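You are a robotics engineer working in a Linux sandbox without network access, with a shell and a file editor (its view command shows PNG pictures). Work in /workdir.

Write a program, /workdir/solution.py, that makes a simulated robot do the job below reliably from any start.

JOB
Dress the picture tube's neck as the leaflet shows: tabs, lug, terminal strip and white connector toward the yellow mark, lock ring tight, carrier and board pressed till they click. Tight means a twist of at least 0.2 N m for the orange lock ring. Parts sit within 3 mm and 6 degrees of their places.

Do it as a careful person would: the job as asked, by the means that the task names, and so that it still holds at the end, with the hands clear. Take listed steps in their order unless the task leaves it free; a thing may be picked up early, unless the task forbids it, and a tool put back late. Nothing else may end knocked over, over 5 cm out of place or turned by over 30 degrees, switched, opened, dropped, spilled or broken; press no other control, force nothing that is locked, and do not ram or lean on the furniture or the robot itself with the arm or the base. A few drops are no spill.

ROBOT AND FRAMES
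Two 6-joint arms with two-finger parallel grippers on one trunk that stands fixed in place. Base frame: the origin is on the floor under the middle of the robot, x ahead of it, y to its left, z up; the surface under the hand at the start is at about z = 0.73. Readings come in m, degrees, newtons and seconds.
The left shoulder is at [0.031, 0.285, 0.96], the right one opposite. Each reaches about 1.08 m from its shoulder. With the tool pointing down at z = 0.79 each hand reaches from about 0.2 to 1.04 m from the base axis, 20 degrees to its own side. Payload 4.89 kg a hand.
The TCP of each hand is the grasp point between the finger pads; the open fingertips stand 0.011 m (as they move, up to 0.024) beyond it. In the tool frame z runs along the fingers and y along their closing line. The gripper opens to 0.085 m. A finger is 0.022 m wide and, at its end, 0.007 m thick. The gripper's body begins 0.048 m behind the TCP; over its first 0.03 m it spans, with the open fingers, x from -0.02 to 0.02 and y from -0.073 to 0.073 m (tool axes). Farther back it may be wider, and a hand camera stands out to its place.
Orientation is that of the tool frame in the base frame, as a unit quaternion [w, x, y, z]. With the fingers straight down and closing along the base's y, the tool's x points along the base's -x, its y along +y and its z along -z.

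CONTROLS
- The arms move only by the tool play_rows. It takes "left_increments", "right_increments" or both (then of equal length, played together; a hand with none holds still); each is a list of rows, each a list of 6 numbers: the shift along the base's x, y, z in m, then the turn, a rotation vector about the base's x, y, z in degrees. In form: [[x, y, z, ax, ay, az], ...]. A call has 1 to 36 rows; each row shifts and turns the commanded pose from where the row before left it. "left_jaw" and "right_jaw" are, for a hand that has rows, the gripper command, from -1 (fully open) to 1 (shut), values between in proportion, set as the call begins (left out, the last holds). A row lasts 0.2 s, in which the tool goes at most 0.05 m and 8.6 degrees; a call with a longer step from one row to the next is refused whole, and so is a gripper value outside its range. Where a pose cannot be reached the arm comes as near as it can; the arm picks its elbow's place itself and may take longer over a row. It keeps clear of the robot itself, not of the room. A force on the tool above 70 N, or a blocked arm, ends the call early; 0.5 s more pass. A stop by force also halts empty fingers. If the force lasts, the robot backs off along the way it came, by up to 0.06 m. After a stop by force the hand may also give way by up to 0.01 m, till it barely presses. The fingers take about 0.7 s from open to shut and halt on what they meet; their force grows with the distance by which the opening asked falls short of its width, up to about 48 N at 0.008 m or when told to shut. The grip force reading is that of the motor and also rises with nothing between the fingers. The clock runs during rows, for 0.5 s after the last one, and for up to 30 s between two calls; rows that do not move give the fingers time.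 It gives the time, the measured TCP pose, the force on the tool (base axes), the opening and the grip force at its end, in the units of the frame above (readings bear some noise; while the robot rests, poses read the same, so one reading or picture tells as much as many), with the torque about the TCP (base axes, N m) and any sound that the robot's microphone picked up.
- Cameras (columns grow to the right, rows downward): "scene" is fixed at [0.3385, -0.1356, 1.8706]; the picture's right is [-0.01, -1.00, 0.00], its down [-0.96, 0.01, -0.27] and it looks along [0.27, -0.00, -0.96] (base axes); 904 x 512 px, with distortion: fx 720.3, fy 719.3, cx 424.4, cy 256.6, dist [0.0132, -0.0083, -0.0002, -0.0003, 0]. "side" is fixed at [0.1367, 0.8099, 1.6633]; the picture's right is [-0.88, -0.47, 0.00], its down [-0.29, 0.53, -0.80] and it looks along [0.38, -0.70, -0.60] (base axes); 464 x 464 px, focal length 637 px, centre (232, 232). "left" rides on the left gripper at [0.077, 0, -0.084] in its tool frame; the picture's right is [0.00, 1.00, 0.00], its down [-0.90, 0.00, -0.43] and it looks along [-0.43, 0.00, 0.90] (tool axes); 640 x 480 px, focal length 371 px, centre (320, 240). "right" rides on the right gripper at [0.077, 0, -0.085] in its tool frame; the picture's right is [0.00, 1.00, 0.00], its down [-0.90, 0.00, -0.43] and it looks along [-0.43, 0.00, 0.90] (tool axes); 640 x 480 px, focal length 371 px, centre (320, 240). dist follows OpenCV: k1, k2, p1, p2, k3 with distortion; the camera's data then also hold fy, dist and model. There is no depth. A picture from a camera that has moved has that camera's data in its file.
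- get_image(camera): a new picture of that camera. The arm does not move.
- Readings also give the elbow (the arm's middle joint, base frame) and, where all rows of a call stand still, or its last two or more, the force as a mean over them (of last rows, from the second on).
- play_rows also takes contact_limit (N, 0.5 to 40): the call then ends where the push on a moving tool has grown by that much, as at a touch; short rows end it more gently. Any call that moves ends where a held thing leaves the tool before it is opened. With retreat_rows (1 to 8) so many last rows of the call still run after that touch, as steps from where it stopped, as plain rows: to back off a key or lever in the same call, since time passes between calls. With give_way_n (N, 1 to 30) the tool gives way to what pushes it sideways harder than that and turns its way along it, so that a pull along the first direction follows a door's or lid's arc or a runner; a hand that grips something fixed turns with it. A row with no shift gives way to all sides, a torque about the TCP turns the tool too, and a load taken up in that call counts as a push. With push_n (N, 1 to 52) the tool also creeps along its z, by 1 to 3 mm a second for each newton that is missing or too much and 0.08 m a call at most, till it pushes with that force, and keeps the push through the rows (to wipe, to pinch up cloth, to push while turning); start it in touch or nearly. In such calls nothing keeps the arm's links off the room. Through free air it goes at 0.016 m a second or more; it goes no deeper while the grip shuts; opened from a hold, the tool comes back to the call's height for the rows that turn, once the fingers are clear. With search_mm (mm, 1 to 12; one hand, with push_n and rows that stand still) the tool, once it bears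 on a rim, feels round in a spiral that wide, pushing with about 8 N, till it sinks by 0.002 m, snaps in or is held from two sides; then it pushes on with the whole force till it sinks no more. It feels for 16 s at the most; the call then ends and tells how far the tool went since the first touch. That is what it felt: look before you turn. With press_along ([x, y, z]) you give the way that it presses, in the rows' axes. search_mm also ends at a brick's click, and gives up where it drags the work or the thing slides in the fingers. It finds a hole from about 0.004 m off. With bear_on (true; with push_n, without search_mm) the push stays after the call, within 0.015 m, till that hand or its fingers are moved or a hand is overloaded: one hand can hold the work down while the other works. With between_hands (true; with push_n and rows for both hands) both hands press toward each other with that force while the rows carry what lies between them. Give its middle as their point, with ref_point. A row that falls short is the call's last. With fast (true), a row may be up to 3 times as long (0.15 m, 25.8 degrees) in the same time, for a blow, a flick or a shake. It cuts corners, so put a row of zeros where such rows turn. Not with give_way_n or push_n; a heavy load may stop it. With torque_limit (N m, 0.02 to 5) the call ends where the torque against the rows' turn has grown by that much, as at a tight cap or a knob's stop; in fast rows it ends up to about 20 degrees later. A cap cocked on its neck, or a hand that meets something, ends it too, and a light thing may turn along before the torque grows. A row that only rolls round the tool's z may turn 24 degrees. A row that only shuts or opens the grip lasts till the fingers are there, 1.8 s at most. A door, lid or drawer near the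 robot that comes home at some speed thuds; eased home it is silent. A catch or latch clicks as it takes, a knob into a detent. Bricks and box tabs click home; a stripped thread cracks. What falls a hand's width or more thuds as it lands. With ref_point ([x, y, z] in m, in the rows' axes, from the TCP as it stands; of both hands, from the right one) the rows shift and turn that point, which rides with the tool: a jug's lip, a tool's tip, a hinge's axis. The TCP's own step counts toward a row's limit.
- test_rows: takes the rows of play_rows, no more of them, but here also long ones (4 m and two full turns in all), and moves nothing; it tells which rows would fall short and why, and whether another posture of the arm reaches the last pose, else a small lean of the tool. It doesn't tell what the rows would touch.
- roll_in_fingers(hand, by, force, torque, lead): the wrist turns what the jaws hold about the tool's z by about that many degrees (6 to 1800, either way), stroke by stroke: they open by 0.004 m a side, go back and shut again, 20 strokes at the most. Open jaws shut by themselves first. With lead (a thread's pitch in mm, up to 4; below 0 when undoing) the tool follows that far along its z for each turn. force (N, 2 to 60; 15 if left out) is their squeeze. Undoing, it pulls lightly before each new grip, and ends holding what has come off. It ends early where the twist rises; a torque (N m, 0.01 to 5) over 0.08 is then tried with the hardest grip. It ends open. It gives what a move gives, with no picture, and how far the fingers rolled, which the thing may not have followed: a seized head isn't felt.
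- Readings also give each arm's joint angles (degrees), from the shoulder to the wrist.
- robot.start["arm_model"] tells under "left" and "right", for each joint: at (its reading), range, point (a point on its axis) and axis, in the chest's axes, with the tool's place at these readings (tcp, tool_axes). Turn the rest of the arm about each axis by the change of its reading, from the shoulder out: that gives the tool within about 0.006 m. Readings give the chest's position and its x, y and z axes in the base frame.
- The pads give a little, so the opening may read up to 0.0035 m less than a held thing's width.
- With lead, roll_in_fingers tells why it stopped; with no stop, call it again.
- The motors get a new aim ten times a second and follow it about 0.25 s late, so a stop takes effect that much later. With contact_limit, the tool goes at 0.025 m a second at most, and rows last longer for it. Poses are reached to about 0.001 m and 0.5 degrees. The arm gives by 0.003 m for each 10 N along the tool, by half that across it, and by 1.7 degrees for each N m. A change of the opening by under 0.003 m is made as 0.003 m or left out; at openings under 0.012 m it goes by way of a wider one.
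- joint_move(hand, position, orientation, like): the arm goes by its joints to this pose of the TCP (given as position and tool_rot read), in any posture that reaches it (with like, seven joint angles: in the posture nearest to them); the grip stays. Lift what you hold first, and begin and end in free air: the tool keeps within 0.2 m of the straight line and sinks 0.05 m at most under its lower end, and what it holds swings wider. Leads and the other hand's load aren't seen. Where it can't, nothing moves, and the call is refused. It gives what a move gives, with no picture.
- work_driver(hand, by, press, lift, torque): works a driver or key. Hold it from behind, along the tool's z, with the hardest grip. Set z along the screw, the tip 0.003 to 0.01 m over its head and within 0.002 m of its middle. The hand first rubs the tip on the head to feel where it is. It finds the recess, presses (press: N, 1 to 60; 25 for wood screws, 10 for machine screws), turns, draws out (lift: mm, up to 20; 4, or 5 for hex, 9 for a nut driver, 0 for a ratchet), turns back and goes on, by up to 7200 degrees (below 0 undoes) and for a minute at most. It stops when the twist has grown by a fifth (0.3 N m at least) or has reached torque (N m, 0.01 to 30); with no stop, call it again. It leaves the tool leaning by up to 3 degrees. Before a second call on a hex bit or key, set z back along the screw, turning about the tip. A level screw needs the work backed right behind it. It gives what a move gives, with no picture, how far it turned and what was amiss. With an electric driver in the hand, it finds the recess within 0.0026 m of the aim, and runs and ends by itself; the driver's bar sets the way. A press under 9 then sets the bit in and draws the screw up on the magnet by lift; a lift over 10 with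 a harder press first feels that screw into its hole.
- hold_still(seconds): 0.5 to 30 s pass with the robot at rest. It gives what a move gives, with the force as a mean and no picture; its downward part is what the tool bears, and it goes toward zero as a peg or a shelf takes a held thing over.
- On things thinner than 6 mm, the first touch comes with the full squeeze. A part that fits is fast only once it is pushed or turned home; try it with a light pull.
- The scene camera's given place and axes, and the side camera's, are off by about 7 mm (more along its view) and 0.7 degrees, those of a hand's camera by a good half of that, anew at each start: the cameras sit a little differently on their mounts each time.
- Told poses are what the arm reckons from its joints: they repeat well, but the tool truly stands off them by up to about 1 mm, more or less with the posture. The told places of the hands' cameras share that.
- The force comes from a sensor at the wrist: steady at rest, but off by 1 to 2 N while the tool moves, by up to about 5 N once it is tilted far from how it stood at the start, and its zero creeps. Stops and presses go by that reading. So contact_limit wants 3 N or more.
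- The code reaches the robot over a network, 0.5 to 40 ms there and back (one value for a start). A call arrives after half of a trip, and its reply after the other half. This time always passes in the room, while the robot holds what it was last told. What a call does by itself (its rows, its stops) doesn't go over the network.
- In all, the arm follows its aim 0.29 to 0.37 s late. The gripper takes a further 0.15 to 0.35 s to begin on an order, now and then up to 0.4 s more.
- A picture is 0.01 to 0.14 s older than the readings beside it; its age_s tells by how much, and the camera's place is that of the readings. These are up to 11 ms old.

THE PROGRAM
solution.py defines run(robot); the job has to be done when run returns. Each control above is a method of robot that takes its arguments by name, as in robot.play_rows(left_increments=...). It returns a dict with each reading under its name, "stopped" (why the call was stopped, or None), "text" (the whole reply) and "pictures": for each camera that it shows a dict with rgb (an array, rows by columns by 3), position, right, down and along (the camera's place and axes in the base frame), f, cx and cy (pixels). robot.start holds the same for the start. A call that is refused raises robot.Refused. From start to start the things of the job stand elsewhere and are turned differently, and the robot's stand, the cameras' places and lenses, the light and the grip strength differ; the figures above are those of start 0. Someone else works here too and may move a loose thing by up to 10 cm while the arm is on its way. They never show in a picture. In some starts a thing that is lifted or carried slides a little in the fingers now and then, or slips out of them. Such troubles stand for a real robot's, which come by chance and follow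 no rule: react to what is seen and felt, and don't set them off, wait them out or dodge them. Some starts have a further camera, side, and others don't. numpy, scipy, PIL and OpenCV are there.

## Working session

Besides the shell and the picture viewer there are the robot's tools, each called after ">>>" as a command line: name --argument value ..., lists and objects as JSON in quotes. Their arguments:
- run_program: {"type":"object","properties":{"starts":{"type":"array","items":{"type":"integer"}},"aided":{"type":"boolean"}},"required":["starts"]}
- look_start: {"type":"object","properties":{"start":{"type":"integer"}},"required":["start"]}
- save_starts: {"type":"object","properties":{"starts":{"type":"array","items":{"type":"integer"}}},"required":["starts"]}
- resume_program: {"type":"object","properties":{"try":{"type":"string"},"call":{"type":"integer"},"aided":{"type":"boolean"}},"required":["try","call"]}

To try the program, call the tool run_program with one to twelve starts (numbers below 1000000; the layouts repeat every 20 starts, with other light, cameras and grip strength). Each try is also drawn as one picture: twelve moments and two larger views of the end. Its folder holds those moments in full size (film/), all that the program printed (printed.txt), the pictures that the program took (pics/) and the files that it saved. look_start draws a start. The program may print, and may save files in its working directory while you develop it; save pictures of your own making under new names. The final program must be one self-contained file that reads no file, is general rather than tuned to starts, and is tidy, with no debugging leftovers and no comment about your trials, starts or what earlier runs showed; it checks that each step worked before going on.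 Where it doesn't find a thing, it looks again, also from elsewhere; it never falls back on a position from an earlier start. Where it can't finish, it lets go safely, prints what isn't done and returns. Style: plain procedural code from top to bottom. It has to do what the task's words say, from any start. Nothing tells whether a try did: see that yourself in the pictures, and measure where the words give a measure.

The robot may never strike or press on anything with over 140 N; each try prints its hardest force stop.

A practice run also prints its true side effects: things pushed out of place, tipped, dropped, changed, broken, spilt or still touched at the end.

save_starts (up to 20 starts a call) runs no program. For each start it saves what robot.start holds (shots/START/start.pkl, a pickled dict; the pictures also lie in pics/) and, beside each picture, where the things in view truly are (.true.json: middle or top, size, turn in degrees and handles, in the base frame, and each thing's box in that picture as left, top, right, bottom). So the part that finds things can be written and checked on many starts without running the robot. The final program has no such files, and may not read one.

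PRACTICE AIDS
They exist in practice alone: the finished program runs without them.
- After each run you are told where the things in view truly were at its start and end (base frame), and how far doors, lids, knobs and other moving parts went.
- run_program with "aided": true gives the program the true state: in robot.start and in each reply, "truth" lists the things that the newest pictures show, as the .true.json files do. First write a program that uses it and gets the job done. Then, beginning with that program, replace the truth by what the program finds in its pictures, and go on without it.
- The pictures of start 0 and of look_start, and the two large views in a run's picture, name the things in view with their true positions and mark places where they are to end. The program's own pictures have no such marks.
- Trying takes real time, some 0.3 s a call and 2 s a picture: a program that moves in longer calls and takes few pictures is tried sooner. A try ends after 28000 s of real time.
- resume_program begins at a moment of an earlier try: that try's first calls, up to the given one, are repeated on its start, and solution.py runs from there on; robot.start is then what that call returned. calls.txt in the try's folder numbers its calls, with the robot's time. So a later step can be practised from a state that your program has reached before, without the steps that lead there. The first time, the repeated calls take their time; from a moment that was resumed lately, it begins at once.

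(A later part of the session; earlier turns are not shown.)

>>> run_program --starts '[141,143,145,147,150,153,156,158]' --aided true

```text
start 141: the program ran to its end; ended at 868 s after 575 calls; force stops 0; side effects: none; picture: runs/061_start141/film.png
truly, at the start (base frame, m): black degaussing coil middle [0.735, -0.45, 0.747], turned -90.0 degrees; copper deflection yoke middle [0.71, -0.045, 0.752], turned -20.0 degrees; steel clamp band middle [0.546, -0.02, 0.756], turned -130.0 degrees; red magnet ring middle [0.627, -0.372, 0.754], turned -40.0 degrees; white spacer ring middle [0.549, 0.053, 0.754], turned -90.0 degrees; green magnet ring middle [0.625, -0.026, 0.754], turned -65.0 degrees; white spacer ring middle [0.631, -0.443, 0.754], turned -90.0 degrees; blue magnet ring middle [0.544, -0.363, 0.754], turned -125.0 degrees; black ring carrier middle [0.631, 0.053, 0.771], turned 90.0 degrees; orange lock ring middle [0.549, -0.443, 0.757], turned 90.0 degrees; green neck board middle [0.553, 0.117, 0.74], turned 82.0 degrees
truly, at the end (base frame, m): black degaussing coil middle [0.63, -0.195, 0.777], turned -90.0 degrees; copper deflection yoke middle [0.63, -0.195, 0.833], turned -90.0 degrees; steel clamp band middle [0.627, -0.195, 0.849], turned -92.0 degrees; red magnet ring middle [0.623, -0.195, 0.862], turned -88.0 degrees; white spacer ring middle [0.63, -0.195, 0.877], turned -84.0 degrees; green magnet ring middle [0.623, -0.196, 0.872], turned -88.0 degrees; white spacer ring middle [0.63, -0.195, 0.867], turned -82.0 degrees; blue magnet ring middle [0.623, -0.195, 0.882], turned -91.0 degrees; black ring carrier middle [0.63, -0.195, 0.875], turned 88.0 degrees; orange lock ring middle [0.63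, -0.195, 0.889], turned 73.0 degrees; green neck board middle [0.63, -0.195, 0.922], turned -90.0 degrees; folded teal t-shirt middle [0.483, 0.333, 0.759], turned -89.0 degrees; folded teal t-shirt middle [0.491, 0.336, 0.739], turned -91.0 degrees
                                                                                                                                                                                                                                                                                                                                                                                                                                                                                                                                                                                                                                                                                                                                                                                                                                                                                                                                                                                                                                                                                                                                                                                                                                                                                                                                                                                                                                                                                                                                                                                                                                                                                                                                                                                                                                                                                                                                                                                                                                                                                                                                                                                                                                     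                                                                                                                                                                                                                                                                                                                                                             .

start 143: the program ran to its end; ended at 842 s after 579 calls; force stops 0; side effects: none; picture: runs/061_start143/film.png
truly, at the start (base frame, m): black degaussing coil middle [0.825, -0.44, 0.742], turned 162.0 degrees; copper deflection yoke middle [0.76, 0.005, 0.752], turned -20.0 degrees; steel clamp band middle [0.596, 0.03, 0.756], turned -130.0 degrees; red magnet ring middle [0.677, -0.322, 0.754], turned -40.0 degrees; white spacer ring middle [0.599, 0.103, 0.754], turned -90.0 degrees; green magnet ring middle [0.675, 0.024, 0.754], turned -65.0 degrees; white spacer ring middle [0.681, -0.393, 0.754], turned -90.0 degrees; blue magnet ring middle [0.594, -0.313, 0.754], turned -125.0 degrees; black ring carrier middle [0.681, 0.103, 0.771], turned 90.0 degrees; orange lock ring middle [0.599, -0.393, 0.757], turned 90.0 degrees; green neck board middle [0.585, -0.031, 0.74], turned 146.0 degrees
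truly, at the end (base frame, m): black degaussing coil middle [0.68, -0.145, 0.777], turned 88.0 degrees; copper deflection yoke middle [0.68, -0.145, 0.833], turned -89.0 degrees; steel clamp band middle [0.677, -0.145, 0.849], turned -93.0 degrees; red magnet ring middle [0.673, -0.144, 0.862], turned -89.0 degrees; white spacer ring middle [0.68, -0.144, 0.877], turned -72.0 degrees; green magnet ring middle [0.674, -0.145, 0.872], turned -89.0 degrees; white spacer ring middle [0.68, -0.144, 0.867], turned -85.0 degrees; blue magnet ring middle [0.674, -0.145, 0.882], turned -89.0 degrees; black ring carrier middle [0.68, -0.145, 0.875], turned 85.0 degrees; orange lock ring middle [0.68, -0.145, 0.889], turned 78.0 degrees; green neck board middle [0.68, -0.145, 0.922], turned -90.0 degrees; folded teal t-shirt middle [0.533, 0.383, 0.759], turned -89.0 degrees; folded teal t-shirt middle [0.541, 0.386, 0.739], turned -91.0 degrees
                                                                                                                                                                                                                                                                                                                                                                                                                                                                                                                                                                                                                                                                                                                                                                                                                                                                                                                                                                                                                                                                                                                                                                                                                                                                                                                                                                                                                                                                                                       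                                                                                                                                                                                                                                                                                                                                                                                                                                                                                                                                                                                                                                                                                                                                                                                                                                                                                                                                                                                                                                                                                           .

start 145: the program ran to its end; ended at 898 s after 604 calls; force stops 0; side effects: none; picture: runs/061_start145/film.png
truly, at the start (base frame, m): black degaussing coil middle [0.859, -0.445, 0.741], turned 11.0 degrees; copper deflection yoke middle [0.76, 0.005, 0.752], turned -20.0 degrees; steel clamp band middle [0.596, 0.03, 0.756], turned -130.0 degrees; red magnet ring middle [0.677, -0.322, 0.754], turned -40.0 degrees; white spacer ring middle [0.599, 0.103, 0.754], turned -90.0 degrees; green magnet ring middle [0.675, 0.024, 0.754], turned -65.0 degrees; white spacer ring middle [0.681, -0.393, 0.754], turned -90.0 degrees; blue magnet ring middle [0.594, -0.313, 0.754], turned -125.0 degrees;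 black ring carrier middle [0.681, 0.103, 0.771], turned 90.0 degrees; orange lock ring middle [0.599, -0.393, 0.757], turned 90.0 degrees; green neck board middle [0.765, 0.1, 0.74], turned -70.0 degrees
truly, at the end (base frame, m): black degaussing coil middle [0.68, -0.145, 0.777], turned 91.0 degrees; copper deflection yoke middle [0.68, -0.145, 0.833], turned -90.0 degrees; steel clamp band middle [0.676, -0.144, 0.849], turned -88.0 degrees; red magnet ring middle [0.673, -0.144, 0.862], turned -90.0 degrees; white spacer ring middle [0.68, -0.145, 0.877], turned -83.0 degrees; green magnet ring middle [0.674, -0.145, 0.872], turned -91.0 degrees; white spacer ring middle [0.68, -0.145, 0.867], turned -97.0 degrees; blue magnet ring middle [0.673, -0.145, 0.882], turned -90.0 degrees; black ring carrier middle [0.68, -0.145, 0.875], turned 96.0 degrees; orange lock ring middle [0.68, -0.145, 0.889], turned 69.0 degrees; green neck board middle [0.68, -0.145, 0.922], turned -90.0 degrees; folded teal t-shirt middle [0.533, 0.383, 0.759], turned -89.0 degrees; folded teal t-shirt middle [0.541, 0.386, 0.739], turned -91.0 degrees
                                                                                                                                                                                                                                                                                                                                                                                                                                                                                                                                                                                                                                                                                                                                                                                                                                                                                                                                                                                                                                                                                                                                                                                                                                                                                          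                                                                                                                                                                                                                                                                                                                                                                                                                                                                                                                                                                                                                                                                                                                                                                                                                                                                                                                                                                                                                                                                                                                                                                                                                                                                                                        .

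start 147: the program ran to its end; ended at 824 s after 567 calls; force stops 0; side effects: none; picture: runs/061_start147/film.png
truly, at the start (base frame, m): black degaussing coil middle [0.793, -0.589, 0.735], turned -156.0 degrees; copper deflection yoke middle [0.71, -0.095, 0.752], turned -20.0 degrees; steel clamp band middle [0.546, -0.071, 0.756], turned -130.0 degrees; red magnet ring middle [0.627, -0.422, 0.754], turned -40.0 degrees; white spacer ring middle [0.549, 0.003, 0.754], turned -90.0 degrees; green magnet ring middle [0.625, -0.076, 0.754], turned -65.0 degrees; white spacer ring middle [0.631, -0.493, 0.754], turned -90.0 degrees; blue magnet ring middle [0.544, -0.413, 0.754], turned -125.0 degrees; black ring carrier middle [0.631, 0.003, 0.771], turned 90.0 degrees; orange lock ring middle [0.549, -0.493, 0.757], turned 90.0 degrees; green neck board middle [0.783, 0.06, 0.74], turned -175.0 degrees; folded teal t-shirt middle [0.484, 0.283, 0.759], turned -89.0 degrees; folded teal t-shirt middle [0.491, 0.286, 0.739], turned -91.0 degrees
truly, at the end (base frame, m): black degaussing coil middle [0.631, -0.246, 0.777], turned -91.0 degrees; copper deflection yoke middle [0.63, -0.245, 0.833], turned -90.0 degrees; steel clamp band middle [0.627, -0.245, 0.849], turned -91.0 degrees; red magnet ring middle [0.623, -0.245, 0.862], turned -88.0 degrees; white spacer ring middle [0.63, -0.245, 0.877], turned -88.0 degrees; green magnet ring middle [0.623, -0.245, 0.872], turned -89.0 degrees; white spacer ring middle [0.631, -0.245, 0.867], turned -87.0 degrees; blue magnet ring middle [0.623, -0.245, 0.882], turned -90.0 degrees; black ring carrier middle [0.63, -0.245, 0.875], turned 98.0 degrees; orange lock ring middle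 [0.63, -0.245, 0.889], turned 64.0 degrees; green neck board middle [0.63, -0.245, 0.922], turned -90.0 degrees; folded teal t-shirt middle [0.484, 0.283, 0.759], turned -89.0 degrees; folded teal t-shirt middle [0.491, 0.286, 0.739], turned -91.0 degrees
                                                                                                                                                                                                                                                                                                                                                                                                                                                                                                                                                                                                                                                                                                                                                                                                                                                                                                                                                                                                                                                                                                                                                                                                                                                                                                                                                                                                                                                                                                                                                                                                                                                                                                                                                                                                                                                                                                                                                                                                                                                                                                                                                                                                                               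                                                                                                                                                                                                                                                                                                                                                                   .

start 150: the program ran to its end; ended at 833 s after 561 calls; force stops 0; side effects: none; picture: runs/061_start150/film.png
truly, at the start (base frame, m): black degaussing coil middle [0.778, -0.589, 0.735], turned -13.0 degrees; copper deflection yoke middle [0.71, -0.095, 0.752], turned -20.0 degrees; steel clamp band middle [0.546, -0.07, 0.756], turned -130.0 degrees; red magnet ring middle [0.627, -0.422, 0.754], turned -40.0 degrees; white spacer ring middle [0.549, 0.003, 0.754], turned -90.0 degrees; green magnet ring middle [0.625, -0.076, 0.754], turned -65.0 degrees; white spacer ring middle [0.631, -0.493, 0.754], turned -90.0 degrees; blue magnet ring middle [0.544, -0.413, 0.754], turned -125.0 degrees; black ring carrier middle [0.631, 0.003, 0.771], turned 90.0 degrees; orange lock ring middle [0.549, -0.493, 0.757], turned 90.0 degrees; green neck board middle [0.685, 0.061, 0.74], turned -80.0 degrees
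truly, at the end (base frame, m): black degaussing coil middle [0.631, -0.246, 0.777], turned -88.0 degrees; copper deflection yoke middle [0.63, -0.245, 0.833], turned -90.0 degrees; steel clamp band middle [0.627, -0.245, 0.849], turned -93.0 degrees; red magnet ring middle [0.623, -0.245, 0.862], turned -90.0 degrees; white spacer ring middle [0.63, -0.245, 0.877], turned -97.0 degrees; green magnet ring middle [0.623, -0.245, 0.872], turned -89.0 degrees; white spacer ring middle [0.63, -0.245, 0.867], turned -89.0 degrees; blue magnet ring middle [0.624, -0.245, 0.882], turned -89.0 degrees; black ring carrier middle [0.63, -0.245, 0.875], turned 92.0 degrees; orange lock ring middle [0.63, -0.245, 0.889], turned 73.0 degrees; green neck board middle [0.63, -0.245, 0.922], turned -90.0 degrees; folded teal t-shirt middle [0.483, 0.283, 0.759], turned -89.0 degrees; folded teal t-shirt middle [0.491, 0.286, 0.739], turned -91.0 degrees
                                                                                                                                                                                                                                                                                                                                                                                                                                                                                                                                                                                                                                                                                                                                                                                                                                                                                                                                                                                                                                                                                                                                                                                                                                                                                                                                                                                                                                                                                                     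                                                                                                                                                                                                                                                                                                                                                                                                                                                                                                                                                                                                                                                                                                                                                                                                                                                                                                                                                                                                                                                                                             .

start 153: the program ran to its end; ended at 876 s after 628 calls; force stops 0; side effects: none; picture: runs/061_start153/film.png
truly, at the start (base frame, m): black degaussing coil middle [0.837, -0.431, 0.742], turned 119.0 degrees; copper deflection yoke middle [0.76, 0.005, 0.752], turned -20.0 degrees; steel clamp band middle [0.596, 0.03, 0.756], turned -130.0 degrees; red magnet ring middle [0.677, -0.322, 0.754], turned -40.0 degrees; white spacer ring middle [0.599, 0.103, 0.754], turned -90.0 degrees; green magnet ring middle [0.675, 0.024, 0.754], turned -65.0 degrees; white spacer ring middle [0.681, -0.393, 0.754], turned -90.0 degrees; blue magnet ring middle [0.594, -0.313, 0.754], turned -125.0 degrees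; black ring carrier middle [0.681, 0.103, 0.771], turned 90.0 degrees; orange lock ring middle [0.599, -0.393, 0.757], turned 90.0 degrees; green neck board middle [0.748, 0.085, 0.74], turned -149.0 degrees; folded teal t-shirt middle [0.533, 0.383, 0.759], turned -89.0 degrees; folded teal t-shirt middle [0.541, 0.386, 0.739], turned -91.0 degrees
truly, at the end (base frame, m): black degaussing coil middle [0.681, -0.144, 0.777], turned 89.0 degrees; copper deflection yoke middle [0.68, -0.145, 0.833], turned -90.0 degrees; steel clamp band middle [0.677, -0.145, 0.849], turned -90.0 degrees; red magnet ring middle [0.674, -0.145, 0.862], turned -91.0 degrees; white spacer ring middle [0.68, -0.145, 0.877], turned -89.0 degrees; green magnet ring middle [0.674, -0.145, 0.872], turned -92.0 degrees; white spacer ring middle [0.68, -0.145, 0.867], turned -84.0 degrees; blue magnet ring middle [0.674, -0.144, 0.882], turned -90.0 degrees; black ring carrier middle [0.68, -0.145, 0.875], turned 83.0 degrees; orange lock ring middle [0.68, -0.145, 0.889], turned 83.0 degrees; green neck board middle [0.68, -0.145, 0.922], turned -90.0 degrees; folded teal t-shirt middle [0.533, 0.383, 0.759], turned -89.0 degrees; folded teal t-shirt middle [0.541, 0.386, 0.739], turned -91.0 degrees
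                                                                                                                                                                                                                                                                                                                                                                                                                                                                                                                                                                                                                                                                                                                                                                                                                                                                                                                                                                                                                                                                                                                                                                                                                                                                                                                                                                                                                                                                                                                                                                                                                                                                                                                                                                                                                                                                                                                                                                                                                                                                                                                                                                                                                                                                                                                                                                                                                                                                                                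                                                                                                  .

start 156: the program ran to its end; ended at 1044 s after 765 calls; force stops 0; side effects: none; picture: runs/061_start156/film.png
truly, at the start (base frame, m): black degaussing coil middle [0.84, -0.456, 0.741], turned 24.0 degrees; copper deflection yoke middle [0.76, 0.005, 0.752], turned -20.0 degrees; steel clamp band middle [0.596, 0.029, 0.756], turned -130.0 degrees; red magnet ring middle [0.677, -0.322, 0.754], turned -40.0 degrees; white spacer ring middle [0.599, 0.103, 0.754], turned -90.0 degrees; green magnet ring middle [0.675, 0.024, 0.754], turned -65.0 degrees; white spacer ring middle [0.681, -0.393, 0.754], turned -90.0 degrees; blue magnet ring middle [0.594, -0.313, 0.754], turned -125.0 degrees; black ring carrier middle [0.681, 0.103, 0.771], turned 90.0 degrees; orange lock ring middle [0.599, -0.393, 0.757], turned 90.0 degrees; green neck board middle [0.795, 0.168, 0.74], turned 52.0 degrees
truly, at the end (base frame, m): black degaussing coil middle [0.68, -0.145, 0.777], turned -90.0 degrees; copper deflection yoke middle [0.68, -0.145, 0.833], turned -90.0 degrees; steel clamp band middle [0.676, -0.145, 0.849], turned -91.0 degrees; red magnet ring middle [0.674, -0.145, 0.862], turned -89.0 degrees; white spacer ring middle [0.68, -0.145, 0.877], turned -82.0 degrees; green magnet ring middle [0.673, -0.145, 0.872], turned -89.0 degrees; white spacer ring middle [0.68, -0.145, 0.867], turned -105.0 degrees; blue magnet ring middle [0.674, -0.145, 0.882], turned -89.0 degrees; black ring carrier middle [0.68, -0.145, 0.875], turned 93.0 degrees; orange lock ring middle [0.68, -0.145, 0.889], turned 121.0 degrees; green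 neck board middle [0.68, -0.145, 0.922], turned -90.0 degrees; folded teal t-shirt middle [0.534, 0.383, 0.759], turned -89.0 degrees; folded teal t-shirt middle [0.541, 0.386, 0.739], turned -91.0 degrees
                                                                                                                                                                                                                                                                                                                                                                                                                                                                                                                                                                                                                                                                                                                                                                                                                                                                                                                                                                                                                                                                                                                                                                                                                                                                                                                                                                                                                                                                                                                                                                                                                                                                                                                                                                                                                                                                                                                                                                                                                                                                                                                                                                                                                                                                                 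                                                                                                                                                                                                                                                                                                                 .

start 158: the program ran to its end; ended at 874 s after 593 calls; force stops 0; side effects: none; picture: runs/061_start158/film.png
truly, at the start (base frame, m): black degaussing coil middle [0.824, -0.442, 0.742], turned -50.0 degrees; copper deflection yoke middle [0.76, 0.005, 0.752], turned -20.0 degrees; steel clamp band middle [0.596, 0.029, 0.756], turned -130.0 degrees; red magnet ring middle [0.677, -0.322, 0.754], turned -40.0 degrees; white spacer ring middle [0.599, 0.103, 0.754], turned -90.0 degrees; green magnet ring middle [0.675, 0.024, 0.754], turned -65.0 degrees; white spacer ring middle [0.681, -0.393, 0.754], turned -90.0 degrees; blue magnet ring middle [0.594, -0.313, 0.754], turned -125.0 degrees; black ring carrier middle [0.681, 0.103, 0.771], turned 90.0 degrees; orange lock ring middle [0.599, -0.393, 0.757], turned 90.0 degrees; green neck board middle [0.649, 0.161, 0.74], turned -177.0 degrees; folded teal t-shirt middle [0.534, 0.383, 0.759], turned -89.0 degrees; folded teal t-shirt middle [0.541, 0.386, 0.739], turned -91.0 degrees
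truly, at the end (base frame, m): black degaussing coil middle [0.679, -0.146, 0.777], turned -92.0 degrees; copper deflection yoke middle [0.68, -0.145, 0.833], turned -90.0 degrees; steel clamp band middle [0.677, -0.145, 0.849], turned -92.0 degrees; red magnet ring middle [0.674, -0.145, 0.862], turned -89.0 degrees; white spacer ring middle [0.68, -0.145, 0.877], turned -82.0 degrees; green magnet ring middle [0.674, -0.145, 0.872], turned -89.0 degrees; white spacer ring middle [0.68, -0.145, 0.867], turned -76.0 degrees; blue magnet ring middle [0.673, -0.145, 0.882], turned -90.0 degrees; black ring carrier middle [0.68, -0.145, 0.875], turned 97.0 degrees; orange lock ring middle [0.68, -0.145, 0.889], turned 78.0 degrees; green neck board middle [0.68, -0.145, 0.922], turned -90.0 degrees; folded teal t-shirt middle [0.534, 0.383, 0.759], turned -89.0 degrees; folded teal t-shirt middle [0.541, 0.386, 0.739], turned -91.0 degrees
                                                                                                                                                                                                                                                                                                                                                                                                                                                                                                                                                                                                                                                                                                                                                                                                                                                                                                                                                                                                                                                                                                                                                                                                                                                                                                                                                                                                                                                                                                     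                                                                                                                                                                                                                                                                                                                                                                                                                                                                                                                                                                                                                                                                                                                                                                                                                                                                                                                                                                                                                                                                                             .
```

```bash
cd /workdir; python tmp/anom.py 061 | grep -v "turn spacer"
```

```text
== 061_start141
   {'Acoil': 3, 'coilviews': 2, 'Ayoke': 1, 'Aband': 1, 'Sband': 1, 'Agreen': 1, 'Alock': 1, 'strokes': 4, 'deg': 1066}
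== 061_start143
   board | plan cost 6.23 0.036000000000000004 [ 0.019 -0.     0.039]
   {'Acoil': 2, 'coilviews': 2, 'Ayoke': 2, 'Aband': 1, 'Acarrier': 1, 'Aspacer': 2, 'strokes': 4, 'deg': 1071, 'Aboard': 2}
== 061_start145
   coil | plan cost 5.92 0.022 [-0.022  0.067  0.022]
   blue | inspect blue right E[-0.4 -1.3  1. ] -0.0 tilt 0/0 [0.78, 0.77] [(0.806, 20), (0.807, -35)]
   board | SLID 0.007000000000000006
   {'Acoil': 2, 'coilviews': 3, 'Aband': 2, 'Acarrier': 1, 'Ared': 1, 'Aspacer': 3, 'comb': 1.0, 'Alock': 3, 'strokes': 4, 'deg': 1067}
== 061_start147
   coil | plan cost 5.96 0.022 [-0.029 -0.063  0.027]
   {'coilviews': 3, 'Acoil': 2, 'Ared': 2, 'Aspacer': 2, 'Ablue': 1, 'Alock': 3, 'strokes': 4, 'deg': 1066}
== 061_start150
   coil | inspect coil right E[-0.3  0.9  0.4] 0.0 tilt 2/0 [0.65, 0.36] [(0.879, 9), (0.88, 64)]
   coil | coil down 0.0175 [ 0.  -0.5 -1.9]
   lock | tabs [-5.9 -4.5 -4. ] yaw -10 TRUE [-5, -4, -4] carrier 88 rel -14 z 0.889
   {'coilviews': 3, 'Acarrier': 1, 'Ared': 2, 'Aspacer': 2, 'Ablue': 1, 'strokes': 4, 'deg': 1068}
== 061_start153
   coil | plan cost 5.32 0.022 [-0.041  0.059  0.023]
   {'coilviews': 2, 'Ayoke': 2, 'Aband': 1, 'Acarrier': 1, 'Ared': 1, 'Aspacer': 3, 'Agreen': 1, 'Ablue': 1, 'Alock': 4, 'strokes': 4, 'deg': 1067, 'Aboard': 1}
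== 061_start156
   {'Acoil': 2, 'coilviews': 3, 'Aband': 1, 'Aspacer': 1, 'Agreen': 1, 'Ablue': 2, 'Alock': 4, 'strokes': 7, 'deg': 1026, 'Aboard': 1}
== 061_start158
   {'Acoil': 2, 'coilviews': 2, 'Ayoke': 2, 'Acarrier': 1, 'Scarrier': 1, 'Agreen': 2, 'Aspacer': 1, 'Ablue': 1, 'Alock': 3, 'strokes': 4, 'deg': 1076, 'Aboard': 1}
```

```bash
cd /workdir; cat src/b_models.py src/c_vision.py src/d_hand.py
```

```text
# ---------------------------------------------------------------- what the things look like

MAT = np.array([0.3, 0.38, 0.334])      # red, green and blue of the bench's mat in usual light
# Ranges of hue (degrees), saturation and brightness, after white balance.
COLOURS = {
    'red': ((-6, 8), (0.5, 1), (0.12, 1)),
    'orange': ((20, 28), (0.68, 1), (0.15, 1)),
    'copper': ((15, 28), (0.48, 1), (0.3, 1)),
    'wood': ((29, 39), (0.3, 0.55), (0.2, 1)),
    'yellow': ((44, 53), (0.6, 1), (0.3, 1)),
    'cream': ((46, 62), (0.11, 0.28), (0.3, 1)),
    'green': ((126, 147), (0.4, 1), (0.14, 1)),
    'lacquer': ((126, 152), (0.18, 1), (0.14, 1)),
    'mat': ((128, 160), (0.16, 0.32), (0.18, 1)),
    'blue': ((214, 230), (0.45, 1), (0.12, 1)),
    'white': ((-180, 180), (0, 0.07), (0.42, 1)),
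    'steel': ((-180, 180), (0, 0.14), (0.33, 1)),
    'black': ((-180, 180), (0, 1), (0, 0.16)),
    'charcoal': ((-180, 180), (0, 1), (0, 0.23)),
    'glass': ((-180, 180), (0, 0.12), (0, 0.3)),
}


def block(colour, half_x, half_y, low, high, x=0.0, y=0.0, corner=0.3, wall=np.inf):
    """An upright prism over a rounded rectangle, hollow if it has a wall. Sizes are given in mm."""
    return dict(colour=colour, half=MM * np.array([half_x, half_y]), middle=MM * np.array([x, y]),
                low=MM * low, high=MM * high, corner=MM * corner, wall=MM * wall,
                keyed=not (half_x == half_y == corner and x == y == 0))


def ring(colour, radius, wall, low, high):
    return block(colour, radius, radius, low, high, corner=radius, wall=wall)


def magnet(colour):
    return [ring(colour, 20.4, 6.1, 0.7, 4.3), block(colour, 7, 3.8, 1, 4, x=26.8)]


SHAPES = {
    'leaflet': [block('white', 151.5, 210, -1, 0, x=-151.5)],
    'stand': [block('wood', 78.4, 91.4, 0, 12, x=7), block('glass', 52.8, 68.6, 24, 40, corner=26),
              ring('glass', 11.25, np.inf, 40, 180)],
    'neck': [ring('glass', 11.25, np.inf, 100, 180), ring('cream', 5.1, np.inf, 183.2, 189.8),
             ring('cream', 3.7, np.inf, 189.8, 192)],
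    'coil': [block('black', 54, 68.4, 4.5, 5.5, corner=32.6, wall=9.8),
             block('yellow', 4.9, 6, 6, 7, x=49.2), block('yellow', 4.9, 6, 6, 7, x=-49.2)],
    'yoke': [ring('cream', 21, 8, 31.5, 34.2), ring('cream', 13.25, 1.8, 27, 44.3), ring('cream', 29, 3, 0.5, 3.3),
             ring('black', 25, 3, 13, 23.5), ring('copper', 22.6, 3, 23.5, 31.5),
             block('copper', 2, 11, 12, 29.3, x=27.2)],
    'band': [ring('steel', 16.4, 2.4, 7, 7.6), block('steel', 4, 2.8, 6.3, 6.9, x=19.4),
             block('steel', 1.1, 8.1, 4.6, 5.4, x=20.3)],
    'carrier': [ring('charcoal', 19.9, 6.9, 0.3, 2), ring('charcoal', 13.2, 1.9, 2, 37.7)],
    'red': magnet('red'),
    'green': magnet('green'),
    'blue': magnet('blue'),
    'spacer': [ring('white', 19, 4.5, 1, 4.8)],
    'lock': [ring('orange', 21.5, 7.4, 0.6, 9.6)],
    'board': [block('lacquer', 24, 24, 12.8, 13.8), block('white', 3.5, 10, 13.8, 20.8, x=18.7)],
    # A part that has slipped out of the fingers may lie upside down. Its frame is then at the middle of its top.
    'overturned yoke': [ring('cream', 29, np.inf, -3, -0.3)],
    'overturned board': [block('lacquer', 24, 24, -13.6, -12.6), ring('white', 14, np.inf, -12.6, -0.3)],
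}
OVERTURNED = {'overturned yoke': 'yoke', 'overturned board': 'board'}
# How high a loose part's frame may lie over the table (on a peg, a peg board or the bench), and how far it may lean.
RESTS = {name: (0.022, 0.008, 0.0) for name in SHAPES}
RESTS.update({'coil': (0.006,), 'overturned yoke': (0.042,), 'overturned board': (0.019,)})
LEANS = {name: 0 for name in SHAPES}
LEANS.update({'coil': 3, 'overturned yoke': 8, 'overturned board': 8})

# What the hands keep clear of.
FUNNEL = [block('glass', half_x, half_y, high - 7, high, corner=22) for half_x, half_y, high in
          ((39.5, 52.5, 49), (37, 49, 56), (34, 45, 63), (31, 40, 69), (27, 31, 76), (22, 22, 82))]
BARE_TUBE = SHAPES['stand'][:2] + FUNNEL + [ring('glass', 11.5, np.inf, 80, 192)]
BARE_TUBE += [block('steel', 8, 8, 12, 34, x=x, y=y, corner=6) for x in (-58, 58) for y in (-73, 73)]
DRESSING = [ring('black', 34, np.inf, 80, 204)]
PEG = [ring('wood', 16, np.inf, 8, 22), ring('wood', 12, np.inf, 22, 30)]

# The leaflet's order, with the height of each part's seat over the table.
STEPS = [('coil', 0.042), ('yoke', 0.081), ('band', 0.115), ('carrier', 0.126), ('red', 0.1295), ('spacer', 0.1345),
         ('green', 0.1395), ('spacer', 0.1445), ('blue', 0.1495), ('lock', 0.1545), ('board', 0.182)]
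# The height of a part's underside where its bore meets the rim that it has to pass.
RIMS = {'yoke': 0.153, 'band': 0.125, 'carrier': 0.18, 'red': 0.163, 'green': 0.163, 'blue': 0.163,
        'spacer': 0.163, 'lock': 0.163, 'board': 0.19}
NECK = 0.192            # height of the neck's tip
PITCH = 0.0015          # of the lock ring's thread
TIGHT = 0.4             # N m, well over the 0.2 that is asked for
# Where the fingers hold a part: its width there, and the fingertips' height over its underside, deep and shallow.
GRIPS = {'yoke': (0.0265, 0.0365), 'band': (0.0325, 0.002), 'carrier': (0.027, 0.006),
         'red': (0.041, -0.0005, 0.0015), 'green': (0.041, -0.0005, 0.0015), 'blue': (0.041, -0.0005, 0.0015),
         'spacer': (0.039, -0.0005, 0.0015), 'lock': (0.044, 0.002), 'board': (0.048, 0.003, 0.0092),
         'overturned yoke': (0.058, -0.011), 'overturned board': (0.029, -0.009)}
MAGNETS = ('red', 'green', 'blue')
FLAT_RINGS = (*MAGNETS, 'spacer')      # these have play on the carrier, and wedge on it if they tip

# ---------------------------------------------------------------- fitting shapes to pictures

def project(picture, points):
    local = apply(np.linalg.inv(picture['camera']), points)
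    return picture['f'] * local[..., :2] / np.maximum(local[..., 2:], 0.005) + picture['centre']


def on_level(picture, pixels, height):
    """Where the rays through the pixels meet a level plane."""
    pixels = (np.asarray(pixels, float) - picture['centre']) / picture['f']
    rays = np.concatenate([pixels, np.ones_like(pixels[..., :1])], -1) @ picture['camera'][:3, :3].T
    eye = picture['camera'][:3, 3]
    return eye + rays * (height - eye[2]) / np.minimum(rays[..., 2:], -0.05)


def likeness(picture, colour):
    """How well each pixel matches a colour, from 0 to 1."""
    if colour not in picture:
        rgb = np.nan_to_num(np.exp(picture['tone']) - 0.1)
        hue, saturation, brightness = cv2.split(cv2.cvtColor(rgb, cv2.COLOR_RGB2HSV))
        hues, saturations, brightnesses = COLOURS[colour]
        miss = np.maximum(np.abs(wrap(hue - sum(hues) / 2)) - (hues[1] - hues[0]) / 2, 0) / 8
        miss += np.abs(saturation - np.clip(saturation, *saturations)) / 0.1
        miss += np.abs(np.log(brightness.clip(0.01, 1) / brightness.clip(0.01, 1).clip(*brightnesses))) / 0.45
        if colour == 'black':       # deep shade makes the mat as dark, but it stays greener
            miss += np.maximum(rgb[..., 1] - (rgb[..., 0] + rgb[..., 2]) / 2 - 0.012, 0) / 0.025
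        if colour == 'lacquer':     # glare pales the board to the mat's green, but it stays the more colourful
            chroma = np.log(saturation * brightness + 0.005)
            mat = np.median(np.r_[chroma[likeness(picture, 'mat') > 0.5], -2.5])
            miss += np.clip(np.minimum((mat + 0.45 - chroma) / 0.3, (0.45 - saturation) / 0.1), 0, 1)
        picture[colour] = np.uint8(255 * np.clip(1 - miss, 0, 1) * picture['free'])
    return picture[colour] / np.float32(255)


def outline(solid, inset, spacing):
    """Evenly spaced points round a solid's cross-section, with their outward normals."""
    angles = (np.arange(129) + 0.5) * np.pi / 64
    normals = np.stack([np.cos(angles), np.sin(angles)], 1)
    centres = solid['middle'] + np.sign(normals) * (solid['half'] - solid['corner'])
    points = centres + (solid['corner'] - inset) * normals
    way = np.r_[0, np.cumsum(np.linalg.norm(np.diff(points, axis=0), axis=1))]
    count = int(np.clip(way[-1] / spacing, 8, 96))
    stops = (np.arange(count) + 0.5) * way[-1] / count
    sampled = np.stack([np.interp(stops, way, column) for column in np.c_[points, normals].T], 1)
    return sampled[:, :2], unit(sampled[:, 2:])


def inside(solid, points):
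    beyond = np.abs(points[..., :2] - solid['middle']) - solid['half'] + solid['corner']
    depth = solid['corner'] - np.hypot(*np.moveaxis(np.maximum(beyond, 0), -1, 0)) - np.minimum(beyond.max(-1), 0)
    return (depth > 0) & (depth < solid['wall'])


def crossed(solid, starts, eye, toward_eye):
    """Whether the lines of sight through the points pass through a solid in front of or behind them."""
    levels = np.linspace(solid['low'], solid['high'], int(np.clip((solid['high'] - solid['low']) / MM, 3, 20)))
    share = (levels - starts[:, 2:]) / (eye[2] - starts[:, 2:])
    hits = inside(solid, starts[:, None] + share[..., None] * (eye - starts)[:, None])
    return (hits & ((share > 0) == toward_eye)).any(1)


def visible_edges(shape, eye, others=()):
    """Samples of a shape's edges as seen from the eye: a row holds the point, its outward normal, the
    room on the inner side, the number of its solid, and whether another colour lies beyond it."""
    rows = []
    for number, solid in enumerate(shape):
        room = min(solid['wall'] / 2, solid['half'].min())
        for inset, sign in [(0.0, 1)] + [(solid['wall'], -1)] * bool(np.isfinite(solid['wall'])):
            points, normals = outline(solid, inset, (1.0 if solid['keyed'] else 2.0) * MM)
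            ones = np.ones(len(points))
            facing = sign * np.sum((eye[:2] - points) * normals, 1) > 0
            for level, seen in ((solid['high'], facing | (eye[2] > solid['high'])),
                                (solid['low'], facing | (eye[2] < solid['low']))):
                edge = np.c_[points, level * ones, sign * normals, 0 * ones, room * ones, number * ones, ones]
                rows.append(edge[seen])
    rows = np.concatenate(rows)
    starts = rows[:, :3] + 0.05 * MM * (rows[:, 3:6] + np.sign(eye[2] - rows[:, 2:3]) * UP)
    hidden = np.any([crossed(solid, starts, eye, True) for solid in [*shape, *others]], 0)
    rows = rows[~hidden]
    starts = rows[:, :3] + 0.4 * MM * rows[:, 3:6] + 0.05 * MM * np.sign(eye[2] - rows[:, 2:3]) * UP
    colours = np.array([solid['colour'] for solid in shape])[rows[:, 7].astype(int)]
    for solid in sorted(shape, key=lambda solid: -abs(solid['high'] - eye[2])):
        behind = crossed(solid, starts, eye, False)
        rows[behind, 8] = colours[behind] != solid['colour']
    return rows


def layers(picture, shape):
    """The picture's likeness to each colour of a shape, stacked one below the other, and each solid's layer."""
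    colours = tuple(sorted({solid['colour'] for solid in shape}))
    if picture.get('stacked') != colours:
        picture['stack'] = np.concatenate([likeness(picture, colour) for colour in colours])
        picture['stacked'] = colours
    return picture['stack'], np.array([colours.index(solid['colour']) for solid in shape])


def sight(shape, pose, pictures, others=()):
    """Pairs each picture with the edges that it should show."""
    return [(picture, visible_edges(shape, apply(np.linalg.inv(pose), picture['camera'][:3, 3]), others))
            for picture in pictures]


def varied(pose, changes):
    """The pose after each change: a shift, then two tilts and a turn about the pose's own axes, in degrees."""
    result = np.tile(pose, (len(changes), 1, 1))
    tilts = Rotation.from_rotvec(changes[:, 3:] * [1, 1, 0], degrees=True).as_matrix()
    turns = Rotation.from_rotvec(changes[:, 3:] * UP, degrees=True).as_matrix()
    result[:, :3, :3] = pose[:3, :3] @ tilts @ turns
    result[:, :3, 3] += changes[:, :3]
    return result


def match(shape, pose, changes, views, reach, weights=(1.0, 0.5)):
    """How well the pictures bear out the shape's edges after each change, judged `reach` to either side.
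    The weights are those of any contrast across an edge and of the right colour ending there."""
    total = np.zeros(len(changes))
    poses = {True: varied(pose, changes), False: varied(pose, changes * [1, 1, 1, 1, 1, 0])}
    for picture, edges in views:
        stack, layer = layers(picture, shape)
        height, width = picture['free'].shape
        step = max(reach, 0.9 * np.linalg.norm(pose[:3, 3] - picture['camera'][:3, 3]) / picture['f'])
        keyed = np.array([solid['keyed'] for solid in shape])[edges[:, 7].astype(int)]
        for turning in set(keyed):
            rows = edges[keyed == turning]
            places, normals, room = rows[:, :3], rows[:, 3:6], rows[:, 6:7]
            points = np.r_[places - np.minimum(step, room) * normals, places + step * normals]
            to_camera = (np.linalg.inv(picture['camera']) @ poses[turning])[:, :3].astype(np.float32)
            x, y, z = np.moveaxis(to_camera @ np.c_[points, np.ones(len(points))].T.astype(np.float32), 1, 0)
            scale = np.float32(picture['f']) / np.maximum(z, 0.005)
            across = np.clip(x * scale + np.float32(picture['centre'][0]), 0, width - 1)
            down = np.clip(y * scale + np.float32(picture['centre'][1]), 0, height - 1)
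            tones = cv2.remap(picture['tone'], across, down, cv2.INTER_LINEAR)
            down += np.tile(height * layer[rows[:, 7].astype(int)], 2).astype(np.float32)
            ending = np.subtract(*np.hsplit(cv2.remap(stack, across, down, cv2.INTER_LINEAR), 2))
            jump = np.subtract(*np.hsplit(tones, 2))
            contrast = np.sqrt(jump[..., 0] ** 2 + jump[..., 1] ** 2 + jump[..., 2] ** 2)
            scores = weights[0] * contrast / (contrast + 0.5) + weights[1] * ending * rows[:, 8]
            total += np.nansum(scores, 1) / len(edges)
    return total / len(views)


def refine(shape, pose, pictures, spread, others=(), reach=2 * MM):
    """The best-matching pose near the given one, and its score. `spread` is the uncertainty of
    x, y, z (m) and of the two tilts and the turn (degrees); zero holds a value fixed."""
    random = np.random.default_rng(0)
    spread = np.array(spread, float)
    while True:
        views = sight(shape, pose, pictures, others)
        centre, scatter = np.zeros(6), np.diag(spread)
        for _ in range(5):
            changes = centre + np.r_[np.zeros((1, 6)), random.normal(size=(120, len(scatter))) @ scatter]
            scores = match(shape, pose, changes, views, reach)
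            elite = changes[np.argsort(-scores)[:14]]
            centre, scatter = elite[0], (elite - elite[0]) / 4.2
        pose = varied(pose, centre[None])[0]
        if reach < 0.3 * MM:
            return pose, scores.max()
        spread = np.minimum(spread, reach * np.array([0.7, 0.7, 0.7, 1500, 1500, 1500]))
        reach /= 2


def best_turn(shape, pose, pictures, turns, others=()):
    """The pose turned about its axis to where the shape's keyed solids match best."""
    keyed = [solid for solid in shape if solid['keyed']]
    if not keyed:
        return pose
    others = [solid for solid in shape if not solid['keyed']] + list(others)
    changes = np.zeros((7, 6))
    changes[:, 5] = np.linspace(-6, 6, 7)
    fits = []
    for turn in turns:
        trial = pose @ upright((0, 0, 0), turn)
        scores = match(keyed, trial, changes, sight(keyed, trial, pictures, others), 0.8 * MM)
        fits.append((varied(trial, changes)[scores.argmax()], scores.max()))
    return best(fits)[0]


def belief(shape, pose, pictures, others=()):
    """From 0 to 1: how surely the shape is there. Both its edges and its colours have to be seen."""
    views = sight(shape, pose, pictures, others)
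    edges, colours = (match(shape, pose, STILL[None], views, MM, weights)[0] for weights in ((1, 0), (0, 1)))
    return float(np.sqrt(edges * max(colours, 0) / np.mean([rows[:, 8].mean() for _, rows in views])))


# ---------------------------------------------------------------- the hand's shape

def overhang(opening):
    """How far the fingertips stand beyond the TCP."""
    return float(np.interp(opening, [0.01, 0.028, 0.042, 0.055, 0.07, 0.085],
                           [0.0244, 0.0237, 0.0222, 0.020, 0.0163, 0.011]))


def finger_balls(opening):
    """Balls (x, y, z, radius) in the tool frame that fill the fingers and their links."""
    tip, face = overhang(opening) / MM, opening / 2 / MM
    knuckle = np.array([55 + face / 6, -63.5 - face * 0.55])
    joint = np.array([face + 25.5, tip - 51])
    balls = [(x, face + 3.5, tip - rise, 3.7) for x in (-7.5, -2.5, 2.5, 7.5) for rise in np.arange(3.5, 40, 4)]
    for start, end, half_width in ((np.array([face + 8, tip - 30]), joint, 7), (joint, knuckle, 7),
                                   (np.array([face + 7.5, tip - 44.5]), np.array([13, -77]), 13)):
        balls += [(x, *point, 7.5) for x in (-half_width, 0, half_width) for point in np.linspace(start, end, 7)]
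    balls = MM * np.array(balls)
    return np.r_[balls, balls * [1, -1, 1, 1]]


def hand_balls(opening):
    """Balls that fill the whole hand: fingers, palm, body, wrist, camera and cable box."""
    rest = [(x, y, -63, 15) for x in (-5, 5) for y in (-22, 0, 22)]
    rest += [(0, 0, z, 43) for z in (-108, -135, -165, -200)]
    rest += [(0, 0, -242, 62), (84, 0, -97, 24), (55, 0, -110, 14), (-52, 0, -120, 20)]
    return np.r_[finger_balls(opening), MM * np.array(rest)]
```

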